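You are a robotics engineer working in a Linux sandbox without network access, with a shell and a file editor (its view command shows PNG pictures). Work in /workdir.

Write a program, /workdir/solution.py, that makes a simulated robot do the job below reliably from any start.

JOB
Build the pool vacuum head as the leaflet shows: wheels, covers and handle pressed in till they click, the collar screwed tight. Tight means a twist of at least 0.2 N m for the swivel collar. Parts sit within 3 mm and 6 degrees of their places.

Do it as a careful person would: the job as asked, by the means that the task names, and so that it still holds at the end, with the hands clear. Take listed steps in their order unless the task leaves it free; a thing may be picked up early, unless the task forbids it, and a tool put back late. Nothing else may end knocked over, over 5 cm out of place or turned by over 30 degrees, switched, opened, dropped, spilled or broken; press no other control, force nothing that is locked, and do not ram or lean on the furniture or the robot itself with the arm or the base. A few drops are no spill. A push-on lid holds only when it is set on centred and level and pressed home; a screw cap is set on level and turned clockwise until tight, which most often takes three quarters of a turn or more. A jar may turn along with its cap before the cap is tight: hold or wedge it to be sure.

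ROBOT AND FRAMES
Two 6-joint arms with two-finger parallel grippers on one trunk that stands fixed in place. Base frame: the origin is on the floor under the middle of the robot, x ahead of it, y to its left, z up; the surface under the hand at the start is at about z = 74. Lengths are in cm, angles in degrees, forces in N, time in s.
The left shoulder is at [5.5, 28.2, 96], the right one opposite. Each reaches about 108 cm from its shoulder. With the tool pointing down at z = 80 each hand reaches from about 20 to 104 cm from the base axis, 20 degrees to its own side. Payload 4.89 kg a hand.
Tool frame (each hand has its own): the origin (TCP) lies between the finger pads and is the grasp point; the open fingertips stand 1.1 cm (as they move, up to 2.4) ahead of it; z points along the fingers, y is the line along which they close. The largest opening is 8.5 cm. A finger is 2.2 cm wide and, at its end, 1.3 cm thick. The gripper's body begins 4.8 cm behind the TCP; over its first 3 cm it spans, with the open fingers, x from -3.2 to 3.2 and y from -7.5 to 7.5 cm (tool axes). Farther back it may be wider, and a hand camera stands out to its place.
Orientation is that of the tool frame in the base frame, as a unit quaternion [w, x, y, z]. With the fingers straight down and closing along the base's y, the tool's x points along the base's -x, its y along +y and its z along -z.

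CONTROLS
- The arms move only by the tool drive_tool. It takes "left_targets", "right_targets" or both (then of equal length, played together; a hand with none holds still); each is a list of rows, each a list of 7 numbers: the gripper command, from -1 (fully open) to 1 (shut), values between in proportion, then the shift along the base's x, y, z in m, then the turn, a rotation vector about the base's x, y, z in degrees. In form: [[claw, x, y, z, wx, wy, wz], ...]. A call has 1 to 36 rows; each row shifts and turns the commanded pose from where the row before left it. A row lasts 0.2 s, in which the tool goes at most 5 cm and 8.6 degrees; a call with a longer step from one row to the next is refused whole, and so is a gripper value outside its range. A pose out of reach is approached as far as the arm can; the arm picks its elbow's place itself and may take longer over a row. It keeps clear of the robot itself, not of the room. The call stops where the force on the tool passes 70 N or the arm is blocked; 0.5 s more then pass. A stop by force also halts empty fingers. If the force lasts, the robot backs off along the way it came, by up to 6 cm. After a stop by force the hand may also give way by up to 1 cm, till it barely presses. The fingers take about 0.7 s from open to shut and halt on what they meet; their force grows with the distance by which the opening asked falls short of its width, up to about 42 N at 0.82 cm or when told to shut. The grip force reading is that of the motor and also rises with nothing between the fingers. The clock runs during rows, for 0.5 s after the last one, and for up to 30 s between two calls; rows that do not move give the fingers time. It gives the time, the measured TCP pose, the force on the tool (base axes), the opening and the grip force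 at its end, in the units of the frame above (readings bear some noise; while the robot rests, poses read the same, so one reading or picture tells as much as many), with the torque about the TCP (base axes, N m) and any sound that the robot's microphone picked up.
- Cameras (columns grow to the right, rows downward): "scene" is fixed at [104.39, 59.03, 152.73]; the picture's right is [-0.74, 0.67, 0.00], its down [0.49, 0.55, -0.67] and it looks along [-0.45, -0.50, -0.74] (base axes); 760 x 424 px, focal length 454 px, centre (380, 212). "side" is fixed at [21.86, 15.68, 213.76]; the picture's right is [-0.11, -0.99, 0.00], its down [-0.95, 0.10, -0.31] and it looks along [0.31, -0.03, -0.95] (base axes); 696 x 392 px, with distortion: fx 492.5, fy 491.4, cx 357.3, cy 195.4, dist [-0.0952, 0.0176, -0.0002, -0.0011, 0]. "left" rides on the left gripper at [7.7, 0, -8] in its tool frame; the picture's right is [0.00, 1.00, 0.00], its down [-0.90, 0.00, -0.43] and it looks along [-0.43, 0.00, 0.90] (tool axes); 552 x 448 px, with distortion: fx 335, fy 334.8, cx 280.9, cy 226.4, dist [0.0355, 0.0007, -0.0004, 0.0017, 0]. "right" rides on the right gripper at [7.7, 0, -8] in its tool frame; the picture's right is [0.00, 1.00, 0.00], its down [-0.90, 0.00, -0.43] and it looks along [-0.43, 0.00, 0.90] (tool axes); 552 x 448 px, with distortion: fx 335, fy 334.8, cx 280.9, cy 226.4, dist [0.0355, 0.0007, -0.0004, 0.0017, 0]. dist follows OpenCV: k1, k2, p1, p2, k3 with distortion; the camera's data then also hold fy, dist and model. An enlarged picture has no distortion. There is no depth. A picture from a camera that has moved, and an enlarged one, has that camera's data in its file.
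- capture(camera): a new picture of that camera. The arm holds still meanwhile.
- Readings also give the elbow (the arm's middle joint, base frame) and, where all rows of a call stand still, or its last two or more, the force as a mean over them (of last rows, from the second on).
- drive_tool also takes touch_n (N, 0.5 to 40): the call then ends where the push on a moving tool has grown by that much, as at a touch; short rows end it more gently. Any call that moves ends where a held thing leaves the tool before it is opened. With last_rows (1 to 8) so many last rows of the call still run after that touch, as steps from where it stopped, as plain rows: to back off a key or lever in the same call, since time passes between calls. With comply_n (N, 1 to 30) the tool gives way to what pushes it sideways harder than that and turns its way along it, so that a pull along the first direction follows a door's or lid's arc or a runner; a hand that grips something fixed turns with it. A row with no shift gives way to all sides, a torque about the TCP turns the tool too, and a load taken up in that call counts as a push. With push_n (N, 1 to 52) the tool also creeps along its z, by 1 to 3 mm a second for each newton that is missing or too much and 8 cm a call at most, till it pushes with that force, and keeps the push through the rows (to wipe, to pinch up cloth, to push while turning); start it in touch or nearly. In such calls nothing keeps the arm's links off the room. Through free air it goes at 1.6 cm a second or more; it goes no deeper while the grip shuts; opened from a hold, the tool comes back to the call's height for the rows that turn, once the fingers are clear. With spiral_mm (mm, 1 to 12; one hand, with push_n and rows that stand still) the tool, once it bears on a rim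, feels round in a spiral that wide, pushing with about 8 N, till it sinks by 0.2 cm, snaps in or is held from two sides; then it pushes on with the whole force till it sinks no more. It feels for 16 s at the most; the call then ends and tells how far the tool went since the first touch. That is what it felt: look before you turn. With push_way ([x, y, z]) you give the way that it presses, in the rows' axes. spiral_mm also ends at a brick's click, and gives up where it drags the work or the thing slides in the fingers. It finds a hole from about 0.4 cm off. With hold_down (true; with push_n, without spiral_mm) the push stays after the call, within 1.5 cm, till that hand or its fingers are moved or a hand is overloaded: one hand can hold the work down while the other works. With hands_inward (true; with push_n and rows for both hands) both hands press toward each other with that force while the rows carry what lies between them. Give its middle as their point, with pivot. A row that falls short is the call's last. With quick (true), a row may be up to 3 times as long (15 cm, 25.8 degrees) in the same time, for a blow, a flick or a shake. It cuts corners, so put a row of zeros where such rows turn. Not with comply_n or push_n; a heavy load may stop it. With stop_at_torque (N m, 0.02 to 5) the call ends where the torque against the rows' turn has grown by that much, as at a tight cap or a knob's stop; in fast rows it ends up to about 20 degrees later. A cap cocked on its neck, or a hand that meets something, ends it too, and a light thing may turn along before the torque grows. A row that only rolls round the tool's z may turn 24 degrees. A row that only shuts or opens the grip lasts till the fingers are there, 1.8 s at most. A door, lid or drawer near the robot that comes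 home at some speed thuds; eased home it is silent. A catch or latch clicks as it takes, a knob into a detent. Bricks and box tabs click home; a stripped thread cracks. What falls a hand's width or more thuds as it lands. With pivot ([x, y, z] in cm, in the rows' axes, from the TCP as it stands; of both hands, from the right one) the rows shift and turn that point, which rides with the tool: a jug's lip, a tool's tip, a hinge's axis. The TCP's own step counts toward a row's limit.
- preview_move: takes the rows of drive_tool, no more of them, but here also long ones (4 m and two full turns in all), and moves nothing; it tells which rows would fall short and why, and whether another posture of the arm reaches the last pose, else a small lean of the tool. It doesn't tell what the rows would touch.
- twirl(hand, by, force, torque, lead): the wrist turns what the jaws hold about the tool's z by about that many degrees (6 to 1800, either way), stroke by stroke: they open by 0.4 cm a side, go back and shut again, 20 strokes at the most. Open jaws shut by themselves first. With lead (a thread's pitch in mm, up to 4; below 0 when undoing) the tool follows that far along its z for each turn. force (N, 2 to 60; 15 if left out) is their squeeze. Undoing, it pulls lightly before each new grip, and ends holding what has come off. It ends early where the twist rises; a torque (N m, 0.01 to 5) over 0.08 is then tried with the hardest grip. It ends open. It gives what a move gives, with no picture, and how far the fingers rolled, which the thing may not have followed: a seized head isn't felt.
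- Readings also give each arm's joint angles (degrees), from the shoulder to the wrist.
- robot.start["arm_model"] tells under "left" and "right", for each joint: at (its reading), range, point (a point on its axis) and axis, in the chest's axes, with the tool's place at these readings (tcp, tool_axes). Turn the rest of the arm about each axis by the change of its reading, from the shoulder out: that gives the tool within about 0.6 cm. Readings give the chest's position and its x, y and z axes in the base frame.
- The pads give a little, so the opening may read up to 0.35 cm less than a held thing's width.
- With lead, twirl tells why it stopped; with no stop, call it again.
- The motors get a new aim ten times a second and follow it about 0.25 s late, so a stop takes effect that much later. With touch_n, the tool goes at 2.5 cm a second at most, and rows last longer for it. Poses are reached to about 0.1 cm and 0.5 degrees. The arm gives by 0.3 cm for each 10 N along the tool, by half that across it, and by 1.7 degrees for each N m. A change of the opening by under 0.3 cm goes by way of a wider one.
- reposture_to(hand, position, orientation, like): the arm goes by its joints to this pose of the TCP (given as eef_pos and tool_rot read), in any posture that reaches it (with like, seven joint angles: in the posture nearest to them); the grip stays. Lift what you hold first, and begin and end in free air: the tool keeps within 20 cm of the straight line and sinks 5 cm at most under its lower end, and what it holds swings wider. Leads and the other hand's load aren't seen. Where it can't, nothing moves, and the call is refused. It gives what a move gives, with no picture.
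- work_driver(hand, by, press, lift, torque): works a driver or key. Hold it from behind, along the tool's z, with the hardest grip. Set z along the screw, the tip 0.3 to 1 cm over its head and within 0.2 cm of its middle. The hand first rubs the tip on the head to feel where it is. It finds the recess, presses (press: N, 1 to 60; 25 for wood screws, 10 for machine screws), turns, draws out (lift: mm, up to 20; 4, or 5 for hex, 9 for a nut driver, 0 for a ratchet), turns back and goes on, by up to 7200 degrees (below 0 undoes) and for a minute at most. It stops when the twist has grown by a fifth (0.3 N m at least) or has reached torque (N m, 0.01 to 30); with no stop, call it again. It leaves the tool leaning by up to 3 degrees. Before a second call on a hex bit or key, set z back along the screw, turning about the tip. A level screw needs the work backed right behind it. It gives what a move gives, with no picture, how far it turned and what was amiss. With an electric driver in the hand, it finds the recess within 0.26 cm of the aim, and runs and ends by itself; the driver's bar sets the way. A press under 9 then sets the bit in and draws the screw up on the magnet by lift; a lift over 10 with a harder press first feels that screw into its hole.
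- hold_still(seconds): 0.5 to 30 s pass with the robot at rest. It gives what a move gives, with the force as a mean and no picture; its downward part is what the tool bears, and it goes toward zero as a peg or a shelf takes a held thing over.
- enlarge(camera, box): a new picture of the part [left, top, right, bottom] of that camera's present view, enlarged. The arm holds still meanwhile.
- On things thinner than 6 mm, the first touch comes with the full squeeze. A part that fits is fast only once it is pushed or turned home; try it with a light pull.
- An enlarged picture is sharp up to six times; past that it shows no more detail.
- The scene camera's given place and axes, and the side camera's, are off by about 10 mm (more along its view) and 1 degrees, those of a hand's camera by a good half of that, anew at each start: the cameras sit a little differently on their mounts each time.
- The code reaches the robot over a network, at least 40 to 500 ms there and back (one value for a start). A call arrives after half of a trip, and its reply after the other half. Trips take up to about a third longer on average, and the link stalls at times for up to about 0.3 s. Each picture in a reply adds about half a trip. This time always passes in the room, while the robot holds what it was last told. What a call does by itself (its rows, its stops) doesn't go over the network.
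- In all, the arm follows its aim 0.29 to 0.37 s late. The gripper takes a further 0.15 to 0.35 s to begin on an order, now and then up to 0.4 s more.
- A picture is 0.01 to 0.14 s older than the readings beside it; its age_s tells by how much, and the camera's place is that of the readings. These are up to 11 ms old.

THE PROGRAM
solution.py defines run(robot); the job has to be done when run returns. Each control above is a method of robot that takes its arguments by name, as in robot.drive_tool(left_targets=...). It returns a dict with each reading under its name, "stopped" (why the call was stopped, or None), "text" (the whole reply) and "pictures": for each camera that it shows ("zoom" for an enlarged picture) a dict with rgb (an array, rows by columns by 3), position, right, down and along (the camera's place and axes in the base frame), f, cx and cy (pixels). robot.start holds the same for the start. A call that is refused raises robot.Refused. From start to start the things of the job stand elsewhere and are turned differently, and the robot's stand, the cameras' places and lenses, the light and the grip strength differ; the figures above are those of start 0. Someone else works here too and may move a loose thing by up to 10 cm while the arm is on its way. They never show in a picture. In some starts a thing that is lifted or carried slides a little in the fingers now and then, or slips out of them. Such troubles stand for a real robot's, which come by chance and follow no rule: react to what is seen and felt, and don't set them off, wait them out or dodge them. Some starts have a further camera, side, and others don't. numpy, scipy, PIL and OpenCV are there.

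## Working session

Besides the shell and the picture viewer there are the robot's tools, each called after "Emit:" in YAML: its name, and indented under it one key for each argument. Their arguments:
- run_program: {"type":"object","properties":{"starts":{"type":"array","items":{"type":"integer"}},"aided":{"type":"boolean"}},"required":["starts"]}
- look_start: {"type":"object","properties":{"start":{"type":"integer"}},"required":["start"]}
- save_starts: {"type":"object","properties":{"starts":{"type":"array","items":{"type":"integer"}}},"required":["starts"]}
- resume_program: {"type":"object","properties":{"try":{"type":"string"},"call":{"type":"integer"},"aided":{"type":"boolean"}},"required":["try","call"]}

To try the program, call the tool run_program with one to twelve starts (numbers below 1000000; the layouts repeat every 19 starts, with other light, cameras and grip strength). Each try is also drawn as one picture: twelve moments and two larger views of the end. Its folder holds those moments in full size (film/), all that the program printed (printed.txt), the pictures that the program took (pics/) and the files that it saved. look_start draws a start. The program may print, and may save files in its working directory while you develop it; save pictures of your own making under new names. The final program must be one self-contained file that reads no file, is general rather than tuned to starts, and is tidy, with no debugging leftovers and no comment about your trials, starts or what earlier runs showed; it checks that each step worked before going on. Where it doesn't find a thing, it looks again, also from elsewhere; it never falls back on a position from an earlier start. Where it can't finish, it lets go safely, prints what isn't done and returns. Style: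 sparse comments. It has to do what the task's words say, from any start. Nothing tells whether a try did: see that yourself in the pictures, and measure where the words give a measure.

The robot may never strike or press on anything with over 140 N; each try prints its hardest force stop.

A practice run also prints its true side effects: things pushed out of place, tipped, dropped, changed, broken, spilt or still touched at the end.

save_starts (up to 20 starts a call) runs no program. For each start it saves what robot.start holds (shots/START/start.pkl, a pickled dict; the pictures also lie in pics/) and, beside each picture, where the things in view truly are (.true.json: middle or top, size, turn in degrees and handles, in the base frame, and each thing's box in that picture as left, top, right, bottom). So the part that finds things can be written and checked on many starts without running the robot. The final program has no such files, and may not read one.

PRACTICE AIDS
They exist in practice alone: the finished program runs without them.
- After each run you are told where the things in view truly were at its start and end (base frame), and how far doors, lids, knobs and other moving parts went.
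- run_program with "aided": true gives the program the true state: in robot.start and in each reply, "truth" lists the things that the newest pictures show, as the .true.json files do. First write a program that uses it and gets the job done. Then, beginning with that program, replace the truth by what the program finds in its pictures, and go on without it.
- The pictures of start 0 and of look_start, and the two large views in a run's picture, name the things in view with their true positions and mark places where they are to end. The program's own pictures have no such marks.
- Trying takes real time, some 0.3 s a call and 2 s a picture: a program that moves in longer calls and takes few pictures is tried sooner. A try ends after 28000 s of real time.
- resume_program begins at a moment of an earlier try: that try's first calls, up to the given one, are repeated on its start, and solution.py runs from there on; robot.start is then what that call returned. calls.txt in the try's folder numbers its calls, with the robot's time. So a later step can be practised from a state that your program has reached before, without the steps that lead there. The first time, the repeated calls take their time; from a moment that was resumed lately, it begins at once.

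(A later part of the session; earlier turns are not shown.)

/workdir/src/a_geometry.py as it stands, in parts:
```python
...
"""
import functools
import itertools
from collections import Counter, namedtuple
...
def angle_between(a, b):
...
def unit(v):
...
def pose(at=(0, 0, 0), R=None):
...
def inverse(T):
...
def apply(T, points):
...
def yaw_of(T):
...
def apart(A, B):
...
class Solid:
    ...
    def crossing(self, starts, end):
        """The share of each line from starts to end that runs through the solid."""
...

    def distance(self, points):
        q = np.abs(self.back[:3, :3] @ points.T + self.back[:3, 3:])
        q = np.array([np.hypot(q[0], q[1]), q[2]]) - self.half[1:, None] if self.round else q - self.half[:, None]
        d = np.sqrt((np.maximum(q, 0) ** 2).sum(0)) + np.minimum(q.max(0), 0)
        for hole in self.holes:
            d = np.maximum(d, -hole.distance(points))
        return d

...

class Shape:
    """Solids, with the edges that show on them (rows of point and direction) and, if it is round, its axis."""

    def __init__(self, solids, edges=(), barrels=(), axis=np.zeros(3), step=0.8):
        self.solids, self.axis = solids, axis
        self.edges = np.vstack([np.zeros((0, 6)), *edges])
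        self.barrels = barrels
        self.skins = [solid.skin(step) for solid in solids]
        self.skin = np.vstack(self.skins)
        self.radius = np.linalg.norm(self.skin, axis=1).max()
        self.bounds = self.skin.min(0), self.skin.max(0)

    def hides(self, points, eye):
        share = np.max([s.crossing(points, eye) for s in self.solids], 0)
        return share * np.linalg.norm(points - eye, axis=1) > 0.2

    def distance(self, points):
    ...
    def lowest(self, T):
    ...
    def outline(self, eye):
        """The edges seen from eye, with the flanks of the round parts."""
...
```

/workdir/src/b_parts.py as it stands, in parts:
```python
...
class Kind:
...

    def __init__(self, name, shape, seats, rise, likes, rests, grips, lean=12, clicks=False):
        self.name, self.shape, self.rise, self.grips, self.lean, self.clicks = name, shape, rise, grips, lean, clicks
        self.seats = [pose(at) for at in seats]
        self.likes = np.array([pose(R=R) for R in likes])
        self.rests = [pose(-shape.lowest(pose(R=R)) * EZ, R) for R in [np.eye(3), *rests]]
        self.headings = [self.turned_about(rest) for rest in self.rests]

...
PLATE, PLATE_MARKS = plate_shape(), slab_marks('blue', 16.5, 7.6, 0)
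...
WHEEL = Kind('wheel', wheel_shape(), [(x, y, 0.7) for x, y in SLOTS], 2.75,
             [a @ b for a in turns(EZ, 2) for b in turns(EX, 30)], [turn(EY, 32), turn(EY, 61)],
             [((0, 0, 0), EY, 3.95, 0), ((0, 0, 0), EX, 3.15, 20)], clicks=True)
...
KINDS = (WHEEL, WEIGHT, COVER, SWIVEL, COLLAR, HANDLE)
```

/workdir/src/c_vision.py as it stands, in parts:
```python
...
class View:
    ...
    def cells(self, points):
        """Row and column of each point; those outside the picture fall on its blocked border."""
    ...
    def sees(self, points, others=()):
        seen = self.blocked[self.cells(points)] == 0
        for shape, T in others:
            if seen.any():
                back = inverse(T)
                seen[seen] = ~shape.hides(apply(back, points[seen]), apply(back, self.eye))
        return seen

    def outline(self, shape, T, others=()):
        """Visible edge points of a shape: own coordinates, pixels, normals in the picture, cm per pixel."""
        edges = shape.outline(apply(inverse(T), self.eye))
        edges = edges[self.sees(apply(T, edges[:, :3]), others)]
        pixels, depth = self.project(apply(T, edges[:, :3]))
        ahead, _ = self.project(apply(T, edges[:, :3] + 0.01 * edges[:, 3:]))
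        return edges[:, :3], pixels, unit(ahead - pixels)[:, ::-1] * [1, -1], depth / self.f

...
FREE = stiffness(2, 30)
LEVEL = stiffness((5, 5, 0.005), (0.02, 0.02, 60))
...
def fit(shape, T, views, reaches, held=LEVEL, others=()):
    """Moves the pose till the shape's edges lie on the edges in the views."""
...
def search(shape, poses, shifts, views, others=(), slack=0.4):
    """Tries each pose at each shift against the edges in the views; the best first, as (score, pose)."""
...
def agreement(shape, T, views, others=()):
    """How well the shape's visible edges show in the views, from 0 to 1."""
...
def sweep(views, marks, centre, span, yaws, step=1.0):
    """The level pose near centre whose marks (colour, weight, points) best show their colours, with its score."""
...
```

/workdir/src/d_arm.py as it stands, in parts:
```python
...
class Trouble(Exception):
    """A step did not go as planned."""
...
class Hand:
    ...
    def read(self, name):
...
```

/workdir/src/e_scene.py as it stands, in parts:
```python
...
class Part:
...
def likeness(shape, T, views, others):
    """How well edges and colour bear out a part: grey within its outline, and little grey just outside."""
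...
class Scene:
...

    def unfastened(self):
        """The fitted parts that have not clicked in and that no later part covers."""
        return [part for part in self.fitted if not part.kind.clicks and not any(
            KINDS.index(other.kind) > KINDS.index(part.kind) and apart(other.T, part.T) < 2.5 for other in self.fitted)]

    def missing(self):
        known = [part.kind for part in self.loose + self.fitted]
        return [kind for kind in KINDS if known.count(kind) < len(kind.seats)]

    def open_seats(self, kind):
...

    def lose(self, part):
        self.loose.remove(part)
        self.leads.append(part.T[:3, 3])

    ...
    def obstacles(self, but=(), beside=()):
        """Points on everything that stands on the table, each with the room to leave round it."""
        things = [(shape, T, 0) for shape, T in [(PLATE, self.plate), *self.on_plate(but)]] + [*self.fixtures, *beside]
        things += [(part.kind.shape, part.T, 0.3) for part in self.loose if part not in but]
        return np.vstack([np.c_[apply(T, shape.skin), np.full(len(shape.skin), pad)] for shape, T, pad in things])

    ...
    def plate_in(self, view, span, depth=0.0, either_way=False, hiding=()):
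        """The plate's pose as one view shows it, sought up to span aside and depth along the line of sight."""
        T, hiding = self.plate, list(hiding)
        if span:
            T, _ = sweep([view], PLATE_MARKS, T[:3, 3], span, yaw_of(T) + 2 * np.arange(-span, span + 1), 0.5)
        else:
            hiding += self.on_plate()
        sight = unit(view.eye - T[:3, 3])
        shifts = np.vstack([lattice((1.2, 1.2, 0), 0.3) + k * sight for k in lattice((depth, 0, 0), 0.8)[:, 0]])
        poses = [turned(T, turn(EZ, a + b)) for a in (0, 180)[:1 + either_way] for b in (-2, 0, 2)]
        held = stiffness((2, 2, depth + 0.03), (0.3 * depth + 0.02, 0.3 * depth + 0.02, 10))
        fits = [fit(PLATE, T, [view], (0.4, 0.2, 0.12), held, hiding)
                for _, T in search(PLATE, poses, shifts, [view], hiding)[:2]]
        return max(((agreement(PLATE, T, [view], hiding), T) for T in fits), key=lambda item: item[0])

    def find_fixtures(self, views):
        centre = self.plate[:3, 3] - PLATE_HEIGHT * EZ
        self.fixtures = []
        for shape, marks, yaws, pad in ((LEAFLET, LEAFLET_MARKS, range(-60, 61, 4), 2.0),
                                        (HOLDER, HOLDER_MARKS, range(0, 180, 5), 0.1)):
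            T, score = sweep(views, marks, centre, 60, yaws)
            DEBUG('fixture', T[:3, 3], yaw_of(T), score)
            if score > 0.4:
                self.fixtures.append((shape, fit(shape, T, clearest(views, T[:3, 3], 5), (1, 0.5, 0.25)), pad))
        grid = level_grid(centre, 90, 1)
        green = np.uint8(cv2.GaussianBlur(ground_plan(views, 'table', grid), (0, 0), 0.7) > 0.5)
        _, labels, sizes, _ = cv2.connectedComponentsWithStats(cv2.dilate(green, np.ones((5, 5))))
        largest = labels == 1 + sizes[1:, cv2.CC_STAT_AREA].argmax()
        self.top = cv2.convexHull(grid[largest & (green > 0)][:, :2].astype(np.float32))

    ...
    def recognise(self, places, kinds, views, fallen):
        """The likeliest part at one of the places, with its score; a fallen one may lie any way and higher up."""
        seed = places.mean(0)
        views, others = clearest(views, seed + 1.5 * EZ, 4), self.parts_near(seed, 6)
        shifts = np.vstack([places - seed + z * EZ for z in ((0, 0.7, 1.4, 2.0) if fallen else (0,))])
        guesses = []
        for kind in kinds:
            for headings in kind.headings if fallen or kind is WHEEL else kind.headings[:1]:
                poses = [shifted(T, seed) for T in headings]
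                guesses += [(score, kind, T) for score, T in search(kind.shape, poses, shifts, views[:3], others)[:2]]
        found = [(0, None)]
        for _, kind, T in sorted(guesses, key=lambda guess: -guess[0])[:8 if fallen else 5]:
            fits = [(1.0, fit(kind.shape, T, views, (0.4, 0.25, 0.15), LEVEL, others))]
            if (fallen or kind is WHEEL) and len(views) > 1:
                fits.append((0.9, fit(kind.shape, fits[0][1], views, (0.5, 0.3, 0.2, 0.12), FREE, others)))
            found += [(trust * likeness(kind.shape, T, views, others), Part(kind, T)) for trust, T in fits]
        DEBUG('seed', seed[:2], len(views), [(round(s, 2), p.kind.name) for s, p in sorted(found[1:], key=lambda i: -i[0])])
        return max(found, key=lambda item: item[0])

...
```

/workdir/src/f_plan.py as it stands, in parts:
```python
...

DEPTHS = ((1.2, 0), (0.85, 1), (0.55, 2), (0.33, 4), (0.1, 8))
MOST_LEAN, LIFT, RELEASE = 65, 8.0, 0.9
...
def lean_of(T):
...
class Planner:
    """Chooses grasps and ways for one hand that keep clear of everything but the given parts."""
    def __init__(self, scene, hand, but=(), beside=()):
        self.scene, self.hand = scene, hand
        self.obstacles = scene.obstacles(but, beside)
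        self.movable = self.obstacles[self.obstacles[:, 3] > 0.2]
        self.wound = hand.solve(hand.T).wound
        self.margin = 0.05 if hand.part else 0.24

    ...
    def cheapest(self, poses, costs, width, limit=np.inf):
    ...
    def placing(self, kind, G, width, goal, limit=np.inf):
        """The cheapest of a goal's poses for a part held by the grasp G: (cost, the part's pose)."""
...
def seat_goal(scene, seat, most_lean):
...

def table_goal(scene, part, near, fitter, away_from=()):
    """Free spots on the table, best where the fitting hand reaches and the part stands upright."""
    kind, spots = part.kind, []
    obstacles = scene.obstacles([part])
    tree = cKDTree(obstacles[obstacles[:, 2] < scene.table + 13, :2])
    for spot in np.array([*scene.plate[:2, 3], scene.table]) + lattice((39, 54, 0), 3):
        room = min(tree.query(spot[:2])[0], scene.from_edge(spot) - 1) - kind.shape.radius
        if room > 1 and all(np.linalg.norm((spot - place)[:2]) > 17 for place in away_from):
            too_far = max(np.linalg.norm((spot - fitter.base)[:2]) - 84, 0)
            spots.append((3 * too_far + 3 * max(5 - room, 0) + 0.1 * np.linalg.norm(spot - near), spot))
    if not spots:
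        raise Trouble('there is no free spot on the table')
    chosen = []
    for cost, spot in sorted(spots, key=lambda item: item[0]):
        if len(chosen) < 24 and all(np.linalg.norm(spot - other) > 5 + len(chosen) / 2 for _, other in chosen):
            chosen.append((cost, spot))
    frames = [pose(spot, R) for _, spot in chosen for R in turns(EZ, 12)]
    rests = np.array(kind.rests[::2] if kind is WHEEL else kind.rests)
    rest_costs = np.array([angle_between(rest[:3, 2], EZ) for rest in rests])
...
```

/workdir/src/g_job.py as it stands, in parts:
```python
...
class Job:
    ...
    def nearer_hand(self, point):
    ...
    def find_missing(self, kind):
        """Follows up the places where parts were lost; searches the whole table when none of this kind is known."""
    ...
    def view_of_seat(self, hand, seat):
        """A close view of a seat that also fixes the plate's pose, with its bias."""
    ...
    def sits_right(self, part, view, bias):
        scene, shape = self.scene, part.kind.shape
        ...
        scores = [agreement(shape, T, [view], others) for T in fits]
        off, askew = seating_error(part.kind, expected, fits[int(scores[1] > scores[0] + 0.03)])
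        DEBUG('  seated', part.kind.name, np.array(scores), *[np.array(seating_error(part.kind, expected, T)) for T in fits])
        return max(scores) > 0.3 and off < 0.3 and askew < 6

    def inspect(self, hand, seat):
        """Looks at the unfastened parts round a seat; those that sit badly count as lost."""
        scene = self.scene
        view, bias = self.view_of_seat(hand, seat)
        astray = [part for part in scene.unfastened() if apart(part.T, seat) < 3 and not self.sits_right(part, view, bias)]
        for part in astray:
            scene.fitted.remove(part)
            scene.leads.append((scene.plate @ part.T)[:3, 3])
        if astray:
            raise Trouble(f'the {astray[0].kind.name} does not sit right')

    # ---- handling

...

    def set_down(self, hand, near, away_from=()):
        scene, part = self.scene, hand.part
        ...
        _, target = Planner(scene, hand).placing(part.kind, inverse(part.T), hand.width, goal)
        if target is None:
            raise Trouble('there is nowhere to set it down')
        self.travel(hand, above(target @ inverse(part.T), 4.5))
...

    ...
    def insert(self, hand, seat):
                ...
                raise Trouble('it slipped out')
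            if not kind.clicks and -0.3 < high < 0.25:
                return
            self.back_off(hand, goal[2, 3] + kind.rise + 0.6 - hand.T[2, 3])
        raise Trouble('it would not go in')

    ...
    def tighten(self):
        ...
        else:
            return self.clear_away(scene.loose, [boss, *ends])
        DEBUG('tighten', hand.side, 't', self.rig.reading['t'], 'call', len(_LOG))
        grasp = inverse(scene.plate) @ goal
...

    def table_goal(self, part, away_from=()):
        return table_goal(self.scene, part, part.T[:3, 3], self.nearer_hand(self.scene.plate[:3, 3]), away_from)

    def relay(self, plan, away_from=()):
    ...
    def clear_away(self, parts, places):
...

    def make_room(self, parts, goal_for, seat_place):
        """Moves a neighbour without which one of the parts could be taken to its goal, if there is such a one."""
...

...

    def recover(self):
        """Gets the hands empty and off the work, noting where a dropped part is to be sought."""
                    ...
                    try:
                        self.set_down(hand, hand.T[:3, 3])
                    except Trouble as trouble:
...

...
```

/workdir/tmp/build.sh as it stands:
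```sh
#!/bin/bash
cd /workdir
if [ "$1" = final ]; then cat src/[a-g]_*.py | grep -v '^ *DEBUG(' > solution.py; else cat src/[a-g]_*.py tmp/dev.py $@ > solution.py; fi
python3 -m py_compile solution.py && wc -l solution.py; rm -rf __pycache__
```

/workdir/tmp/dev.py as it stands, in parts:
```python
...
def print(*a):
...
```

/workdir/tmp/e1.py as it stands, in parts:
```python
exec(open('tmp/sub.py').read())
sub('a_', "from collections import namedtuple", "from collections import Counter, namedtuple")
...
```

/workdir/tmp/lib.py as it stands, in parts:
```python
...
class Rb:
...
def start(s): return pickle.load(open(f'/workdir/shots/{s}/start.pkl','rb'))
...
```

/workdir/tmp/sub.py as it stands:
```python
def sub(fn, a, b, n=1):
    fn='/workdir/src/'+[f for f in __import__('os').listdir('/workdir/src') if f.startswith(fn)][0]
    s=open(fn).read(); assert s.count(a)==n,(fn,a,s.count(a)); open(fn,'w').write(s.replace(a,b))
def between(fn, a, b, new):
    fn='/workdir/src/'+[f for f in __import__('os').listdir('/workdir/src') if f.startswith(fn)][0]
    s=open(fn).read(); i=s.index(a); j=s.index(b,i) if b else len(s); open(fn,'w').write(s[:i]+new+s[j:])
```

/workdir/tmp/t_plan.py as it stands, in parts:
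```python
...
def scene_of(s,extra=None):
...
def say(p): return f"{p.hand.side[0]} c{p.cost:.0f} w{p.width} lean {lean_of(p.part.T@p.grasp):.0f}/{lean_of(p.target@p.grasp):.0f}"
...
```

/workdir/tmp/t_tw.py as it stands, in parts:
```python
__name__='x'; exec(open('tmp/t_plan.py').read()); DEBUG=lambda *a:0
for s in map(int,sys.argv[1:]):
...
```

```bash
cd /workdir; cat > tmp/e2.py <<'EOF'
exec(open('tmp/sub.py').read())
sub('a_', "import functools\n", "import copy\nimport functools\n")
sub('a_', "        self.solids, self.axis = solids, axis\n", "        self.solids, self.axis, self.riders = solids, axis, ()\n")
between('a_', "    def hides(self, points, eye):", "    def distance(self, points):\n        return np.min", '''    def carrying(self, riders):
        """The same shape with others, given as (shape, pose in its frame), that hide some of its edges."""
        loaded = copy.copy(self)
        loaded.riders = riders
        return loaded

    def hides(self, points, eye):
        share = np.max([s.crossing(points, eye) for s in self.solids], 0)
        return (share * np.linalg.norm(points - eye, axis=1) > 0.2) | hidden(points, eye, self.riders)

''')
sub('a_', '''class Shape:
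''', '''def hidden(points, eye, things):
    """Which of the points lie behind one of the things, given as (shape, pose)."""
    flags = np.zeros(len(points), bool)
    for shape, T in things:
        flags |= shape.hides(apply(inverse(T), points), apply(inverse(T), eye))
    return flags


class Shape:
''')
between('c_', "        seen = self.blocked[self.cells(points)] == 0", "    def outline(self, shape", '''        return (self.blocked[self.cells(points)] == 0) & ~hidden(points, self.eye, others)

''')
between('e_', "        T, hiding = self.plate, list(hiding)", "        sight = unit(view.eye", '''        T, shape = self.plate, PLATE.carrying([(part.kind.shape, part.T) for part in self.fitted])
        if span:
            T, _ = sweep([view], PLATE_MARKS, T[:3, 3], span, yaw_of(T) + 2 * np.arange(-span, span + 1), 0.5)
''')
sub('e_', "for b in (-2, 0, 2)]", "for b in (-4, -2, 0, 2, 4)]")
sub('e_', "fits = [fit(PLATE, T, [view], (0.4, 0.2, 0.12), held, hiding)", "fits = [fit(shape, T, [view], (0.4, 0.2, 0.12), held, hiding)")
sub('e_', "search(PLATE, poses, shifts, [view], hiding)", "search(shape, poses, shifts, [view], hiding)")
sub('e_', "agreement(PLATE, T, [view], hiding)", "agreement(shape, T, [view], hiding)")
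between('e_', "            fits = [(1.0, fit(", "        DEBUG('seed'", '''            T = fit(kind.shape, T, views, (0.4, 0.25, 0.15), LEVEL, others)
            found.append((likeness(kind.shape, T, views, others), Part(kind, T)))
            if (fallen or kind is WHEEL) and len(views) > 1:
                leaning = fit(kind.shape, T, views, (0.5, 0.3, 0.2, 0.12), FREE, others)
                if abs(leaning[2, 3] - T[2, 3]) > 0.5 or angle_between(leaning[2, :3], T[2, :3]) > 10:
                    found.append((0.9 * likeness(kind.shape, leaning, views, others), Part(kind, leaning)))
''')
sub('e_', "    def lose(self, part):", '''    def loosen(self, parts):
        for part in parts:
            self.fitted.remove(part)
            self.loose.append(Part(part.kind, self.plate @ part.T))

    def lose(self, part):''')
between('e_', "    def unfastened(self):", "    def missing", '''    def unfastened(self, seat):
        """The fitted parts round a seat that have not clicked in and that no later part covers."""
        near = [part for part in self.fitted if apart(part.T, seat) < 3]
        return [part for part in near if not part.kind.clicks and part.kind is near[-1].kind]

''')
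sub('e_', "(part.kind.shape, part.T, 0.3)", "(part.kind.shape, part.T, 0.15)")
sub('e_', "range(0, 180, 5), 0.1))", "range(0, 180, 5), 0.05))")
sub('f_', "self.obstacles[:, 3] > 0.2]", "self.obstacles[:, 3] > 0.1]")
sub('f_', "(0.1, 8))", "(0.1, 8), (-0.2, 16))")
sub('b_', "lean=12, clicks=False", "lean=25, clicks=False")
sub('g_', "fits[int(scores[1] > scores[0] + 0.03)])", "fits[int(scores[1] > scores[0] + 0.1)])")
sub('g_', "and off < 0.3 and askew < 6", "and off < 0.3 and askew < 8")
between('g_', "    def inspect(self", "    # ---- handling", '''    def inspect(self, hand, seat):
        """Looks at the unfastened parts round a seat; those that sit badly count as loose again."""
        view, bias = self.view_of_seat(hand, seat)
        astray = [part for part in self.scene.unfastened(seat) if not self.sits_right(part, view, bias)]
        self.scene.loosen(astray)
        if astray:
            raise Trouble(f'the {astray[0].kind.name} does not sit right')

''')
sub('g_', "-0.3 < high < 0.25:", "-0.3 < high < 0.17:")
sub('g_', '''        raise Trouble('it would not go in')''', '''        self.scene.loosen(self.scene.unfastened(seat))
        raise Trouble('it would not go in')''')
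between('g_', "    def table_goal(self, part", "    def recover", '''    def relay(self, parts, fitter, away_from=()):
        """Sets one of the parts down elsewhere, within the fitter's reach; False where none can be taken."""
        plan = self.cheapest(parts, lambda part: table_goal(self.scene, part, fitter, [part.T[:3, 3], *away_from]))
        if plan:
            DEBUG('relay', plan.part.kind.name, plan.hand.side, plan.part.T[:3, 3], plan.target[:3, 3], 'call', len(_LOG))
            places = [plan.part.T[:3, 3], *away_from]
            self.pick(plan)
            self.set_down(plan.hand, table_goal(self.scene, plan.part, fitter, places))
        return bool(plan)

    def make_room(self, parts, goal_for, seat_place, fitter):
        """Moves a neighbour that keeps one of the parts from its goal; False where there is none."""
        for part in parts:
            places = [part.T[:3, 3], seat_place]
            near = [other for other in self.scene.loose
                    if other is not part and np.linalg.norm(other.T[:3, 3] - places, axis=1).min() < 20]
            if near and self.cheapest([part], goal_for, near):
                for other in near[:]:
                    fewer = [each for each in near if each is not other]
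                    near = fewer if fewer and self.cheapest([part], goal_for, fewer) else near
                if self.relay(near, fitter, places):
                    return True
        return False

    def advance(self, kind):
        """Fits one part of the kind, or else moves a part so that this can be done."""
        scene = self.scene
        self.find_missing(kind)
        parts = [part for part in scene.loose if part.kind is kind]
        strays = [part for part in parts if PLATE.distance(apply(inverse(scene.plate), part.T[None, :3, 3]))[0] < 2
                  and kind.shape.lowest(part.T) > scene.table + 0.5]
        parts = strays[:1] or parts
        middle = pose(np.mean([part.T[:3, 3] for part in parts], 0))
        seat = (min if strays else max)(scene.open_seats(kind), key=lambda seat: apart(scene.plate @ seat, middle))
        goal, place = seat_goal(scene, seat, kind.lean), (scene.plate @ seat)[:3, 3]
        fitter = min(self.hands, key=lambda hand: np.linalg.norm(hand.base - place))
        if plan := self.cheapest(parts, lambda _: goal):
            DEBUG(kind.name, plan.hand.side, plan.part.T[:3, 3], 'cost', plan.cost, 'lean', lean_of(plan.part.T @ plan.grasp), lean_of(plan.target @ plan.grasp), 't', self.rig.reading['t'], 'call', len(_LOG))
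            self.mount(plan, seat)
        elif not (self.make_room(parts, lambda _: goal, place, fitter) or self.relay(parts, fitter)
                  or self.make_room(parts, lambda part: table_goal(scene, part, fitter, [part.T[:3, 3]]), place, fitter)):
            raise Trouble('there is no way to take hold of it')

''')
sub('g_', '''            return self.clear_away(scene.loose, [boss, *ends])
''', '''            if not self.relay(scene.loose, first, [boss, *ends]):
                raise Trouble('there is no room for it')
            return
''')
between('g_', "    def set_down(self", "        if target is None:\n            raise Trouble('there is nowhere", '''    def set_down(self, hand, spots):
        scene, part = self.scene, hand.part
        _, target = Planner(scene, hand).placing(part.kind, inverse(part.T), hand.width, spots)
''')
sub('g_', "self.set_down(hand, hand.T[:3, 3])", "self.set_down(hand, table_goal(self.scene, Part(hand.part.kind, hand.T), hand))")
sub('f_', "def table_goal(scene, part, near, fitter, away_from=()):", "def table_goal(scene, part, fitter, away_from=()):")
sub('f_', "np.linalg.norm(spot - near)", "np.linalg.norm(spot - part.T[:3, 3])")
sub('f_', '"""Free spots on the table, best where the fitting hand reaches and the part stands upright."""', '"""Free spots on the table, best near the part, where the fitting hand reaches and the part stands upright."""')
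EOF
python3 tmp/e2.py && tmp/build.sh
cat > tmp/t_dry.py <<'EOF'
__name__='x'; exec(open('tmp/t_plan.py').read())
_LOG=[]
def dry(s,edit=None):
    global DEBUG
    DEBUG=lambda *a:0
    sc,H=scene_of(s); rb=Rb(); rb.start=start(s); j=Job(rb); j.hands=H; j.rig=H[0].rig; j.scene=sc; out=[]; t=time.time()
    if edit: edit(sc)
    def pick(p): sc.loose.remove(p.part); j.cur=p; j.rig.mover=p.hand
    def mount(p,seat): pick(p); sc.fitted.append(Part(p.part.kind,seat)); out.append(f'{p.part.kind.name[:3]} '+say(p))
    def set_down(h,spots):
        p=j.cur; _,T=Planner(sc,h).placing(p.part.kind,p.grasp,p.width,spots)
        out.append(f'RELAY {p.part.kind.name} {p.part.T[:2,3].round()}->{T[:3,3].round(1)} '+say(p)); sc.loose.append(Part(p.part.kind,T))
    j.pick,j.mount,j.set_down=pick,mount,set_down; j.find_missing=lambda k:0
    for kind in KINDS:
        for _ in range(len(kind.seats)+5):
            if sc.open_seats(kind) and any(p.kind is kind for p in sc.loose):
                try: j.advance(kind)
                except Trouble as e: out.append(f'TROUBLE {kind.name} {e}'); break
    print(s,' | '.join(o for o in out if 'lean 0/0' not in o or 'RELAY' in o),'LEFT',[p.kind.name for p in sc.loose],f'{time.time()-t:.0f}s',flush=True)
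if sys.argv[0].endswith('t_dry.py'):
    for s in map(int,sys.argv[1:]): dry(s)
EOF
(OMP_NUM_THREADS=1 python3 tmp/t_dry.py $(seq 0 2 18) > tmp/o1.txt 2>&1 &) ; OMP_NUM_THREADS=1 python3 tmp/t_dry.py $(seq 1 2 18); sleep 20; cat tmp/o1.txt
```

```text
1745 solution.py
1 whe l c16 w3.95 lean 12/0 | RELAY cover [73. -6.]->[ 86.7 -22.2  75.2] r c5 w5.6 lean 0/0 LEFT [] 13s
3 whe l c15 w3.95 lean 12/0 | RELAY handle [86. 12.]->[82.7 45.2 79.9] l c4 w2.7 lean 0/0 | whe l c11 w3.95 lean 12/0 | cov r c32 w5.6 lean 20/20 | swi l c36 w3.7 lean 20/20 LEFT [] 11s
5 whe r c14 w3.95 lean 12/0 | swi r c18 w3.7 lean 10/10 LEFT [] 12s
7 whe l c14 w3.95 lean 12/0 | whe l c18 w3.95 lean 24/0 | col l c36 w5.85 lean 20/20 LEFT [] 7s
9 whe l c18 w3.95 lean 24/0 | cov r c17 w5.6 lean 10/10 | swi l c21 w3.7 lean 10/10 LEFT [] 6s
11 whe r c14 w3.95 lean 12/0 | whe l c21 w3.95 lean 12/0 | whe l c16 w3.95 lean 24/0 LEFT [] 9s
13 whe r c21 w3.95 lean 24/0 LEFT [] 7s
15  LEFT [] 6s
17  LEFT [] 10s
0  LEFT [] 9s
2 whe l c20 w3.95 lean 24/0 | swi r c31 w3.7 lean 20/20 LEFT [] 6s
4 whe l c17 w3.95 lean 24/0 | wei r c36 w4.0 lean 10/10 | cov r c16 w5.6 lean 10/10 | col r c22 w5.85 lean 10/10 LEFT [] 7s
6 whe l c24 w3.95 lean 24/0 | whe l c31 w3.95 lean 61/0 | wei r c38 w4.0 lean 20/20 | swi l c17 w3.7 lean 10/10 | col r c21 w5.85 lean 10/10 LEFT [] 9s
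8 swi r c17 w3.7 lean 10/10 | han l c31 w2.7 lean 20/20 LEFT [] 9s
10 whe l c11 w3.95 lean 12/0 | cov r c21 w5.6 lean 10/10 | RELAY cover [101. -14.]->[ 87.7 -24.3  75.2] r c34 w5.6 lean 30/30 | col l c23 w5.85 lean 10/10 LEFT [] 5s
12 whe l c12 w3.95 lean 12/0 | wei r c30 w4.0 lean 10/10 | swi r c31 w3.7 lean 20/20 LEFT [] 6s
14 whe r c11 w3.95 lean 12/0 | whe l c10 w3.95 lean 12/0 | han l c31 w2.7 lean 10/10 LEFT [] 18s
16 RELAY handle [87. 22.]->[86.2 55.4 79.9] l c4 w2.7 lean 0/0 | cov r c17 w5.6 lean 10/10 | col r c21 w5.85 lean 10/10 LEFT [] 16s
```

```bash
cd /workdir; sleep 30; tail -n 1 tmp/o1.txt
```

```text
18 RELAY wheel [76. 35.]->[ 76.3 -25.3  76. ] l c35 w3.95 lean 0/24 | RELAY wheel [107.  28.]->[88.3 40.7 76. ] l c32 w3.95 lean 30/30 | RELAY wheel [73. 14.]->[73.3 40.7 76. ] l c37 w3.95 lean 23/50 | cov r c16 w5.6 lean 10/10 | RELAY handle [90. 16.]->[ 88.3 -31.3  79.9] r c45 w2.7 lean 40/40 | swi l c31 w3.7 lean 20/20 | col r c42 w5.85 lean 20/20 LEFT [] 34s
```

```bash
cd /workdir; cat > tmp/e3.py <<'EOF'
exec(open('tmp/sub.py').read())
sub('g_', "def make_room(self, parts, goal_for, seat_place, fitter):", "def make_room(self, parts, goal_for, seat_place):")
sub('g_', "if self.relay(near, fitter, places):", "if self.relay(near, self.nearer_hand(near[0].T[:3, 3]), places):")
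sub('g_', "self.make_room(parts, lambda _: goal, place, fitter)", "self.make_room(parts, lambda _: goal, place)")
sub('g_', "[part.T[:3, 3]]), place, fitter)):", "[part.T[:3, 3]]), place)):")
EOF
python3 tmp/e3.py && tmp/build.sh && python3 tmp/t_dry.py 18 3
```

```text
1745 solution.py
18 RELAY wheel [76. 35.]->[ 76.3 -25.3  76. ] l c35 w3.95 lean 0/24 | RELAY wheel [107.  28.]->[88.3 40.7 76. ] l c32 w3.95 lean 30/30 | RELAY wheel [73. 14.]->[73.3 40.7 76. ] l c37 w3.95 lean 23/50 | cov r c16 w5.6 lean 10/10 | RELAY handle [90. 16.]->[88.3 43.7 79.9] l c9 w2.7 lean 0/0 | swi l c28 w3.7 lean 20/20 | col r c42 w5.85 lean 20/20 LEFT [] 31s
3 whe l c15 w3.95 lean 12/0 | RELAY handle [86. 12.]->[82.7 45.2 79.9] l c4 w2.7 lean 0/0 | whe l c11 w3.95 lean 12/0 | cov r c32 w5.6 lean 20/20 | swi l c36 w3.7 lean 20/20 LEFT [] 10s
```

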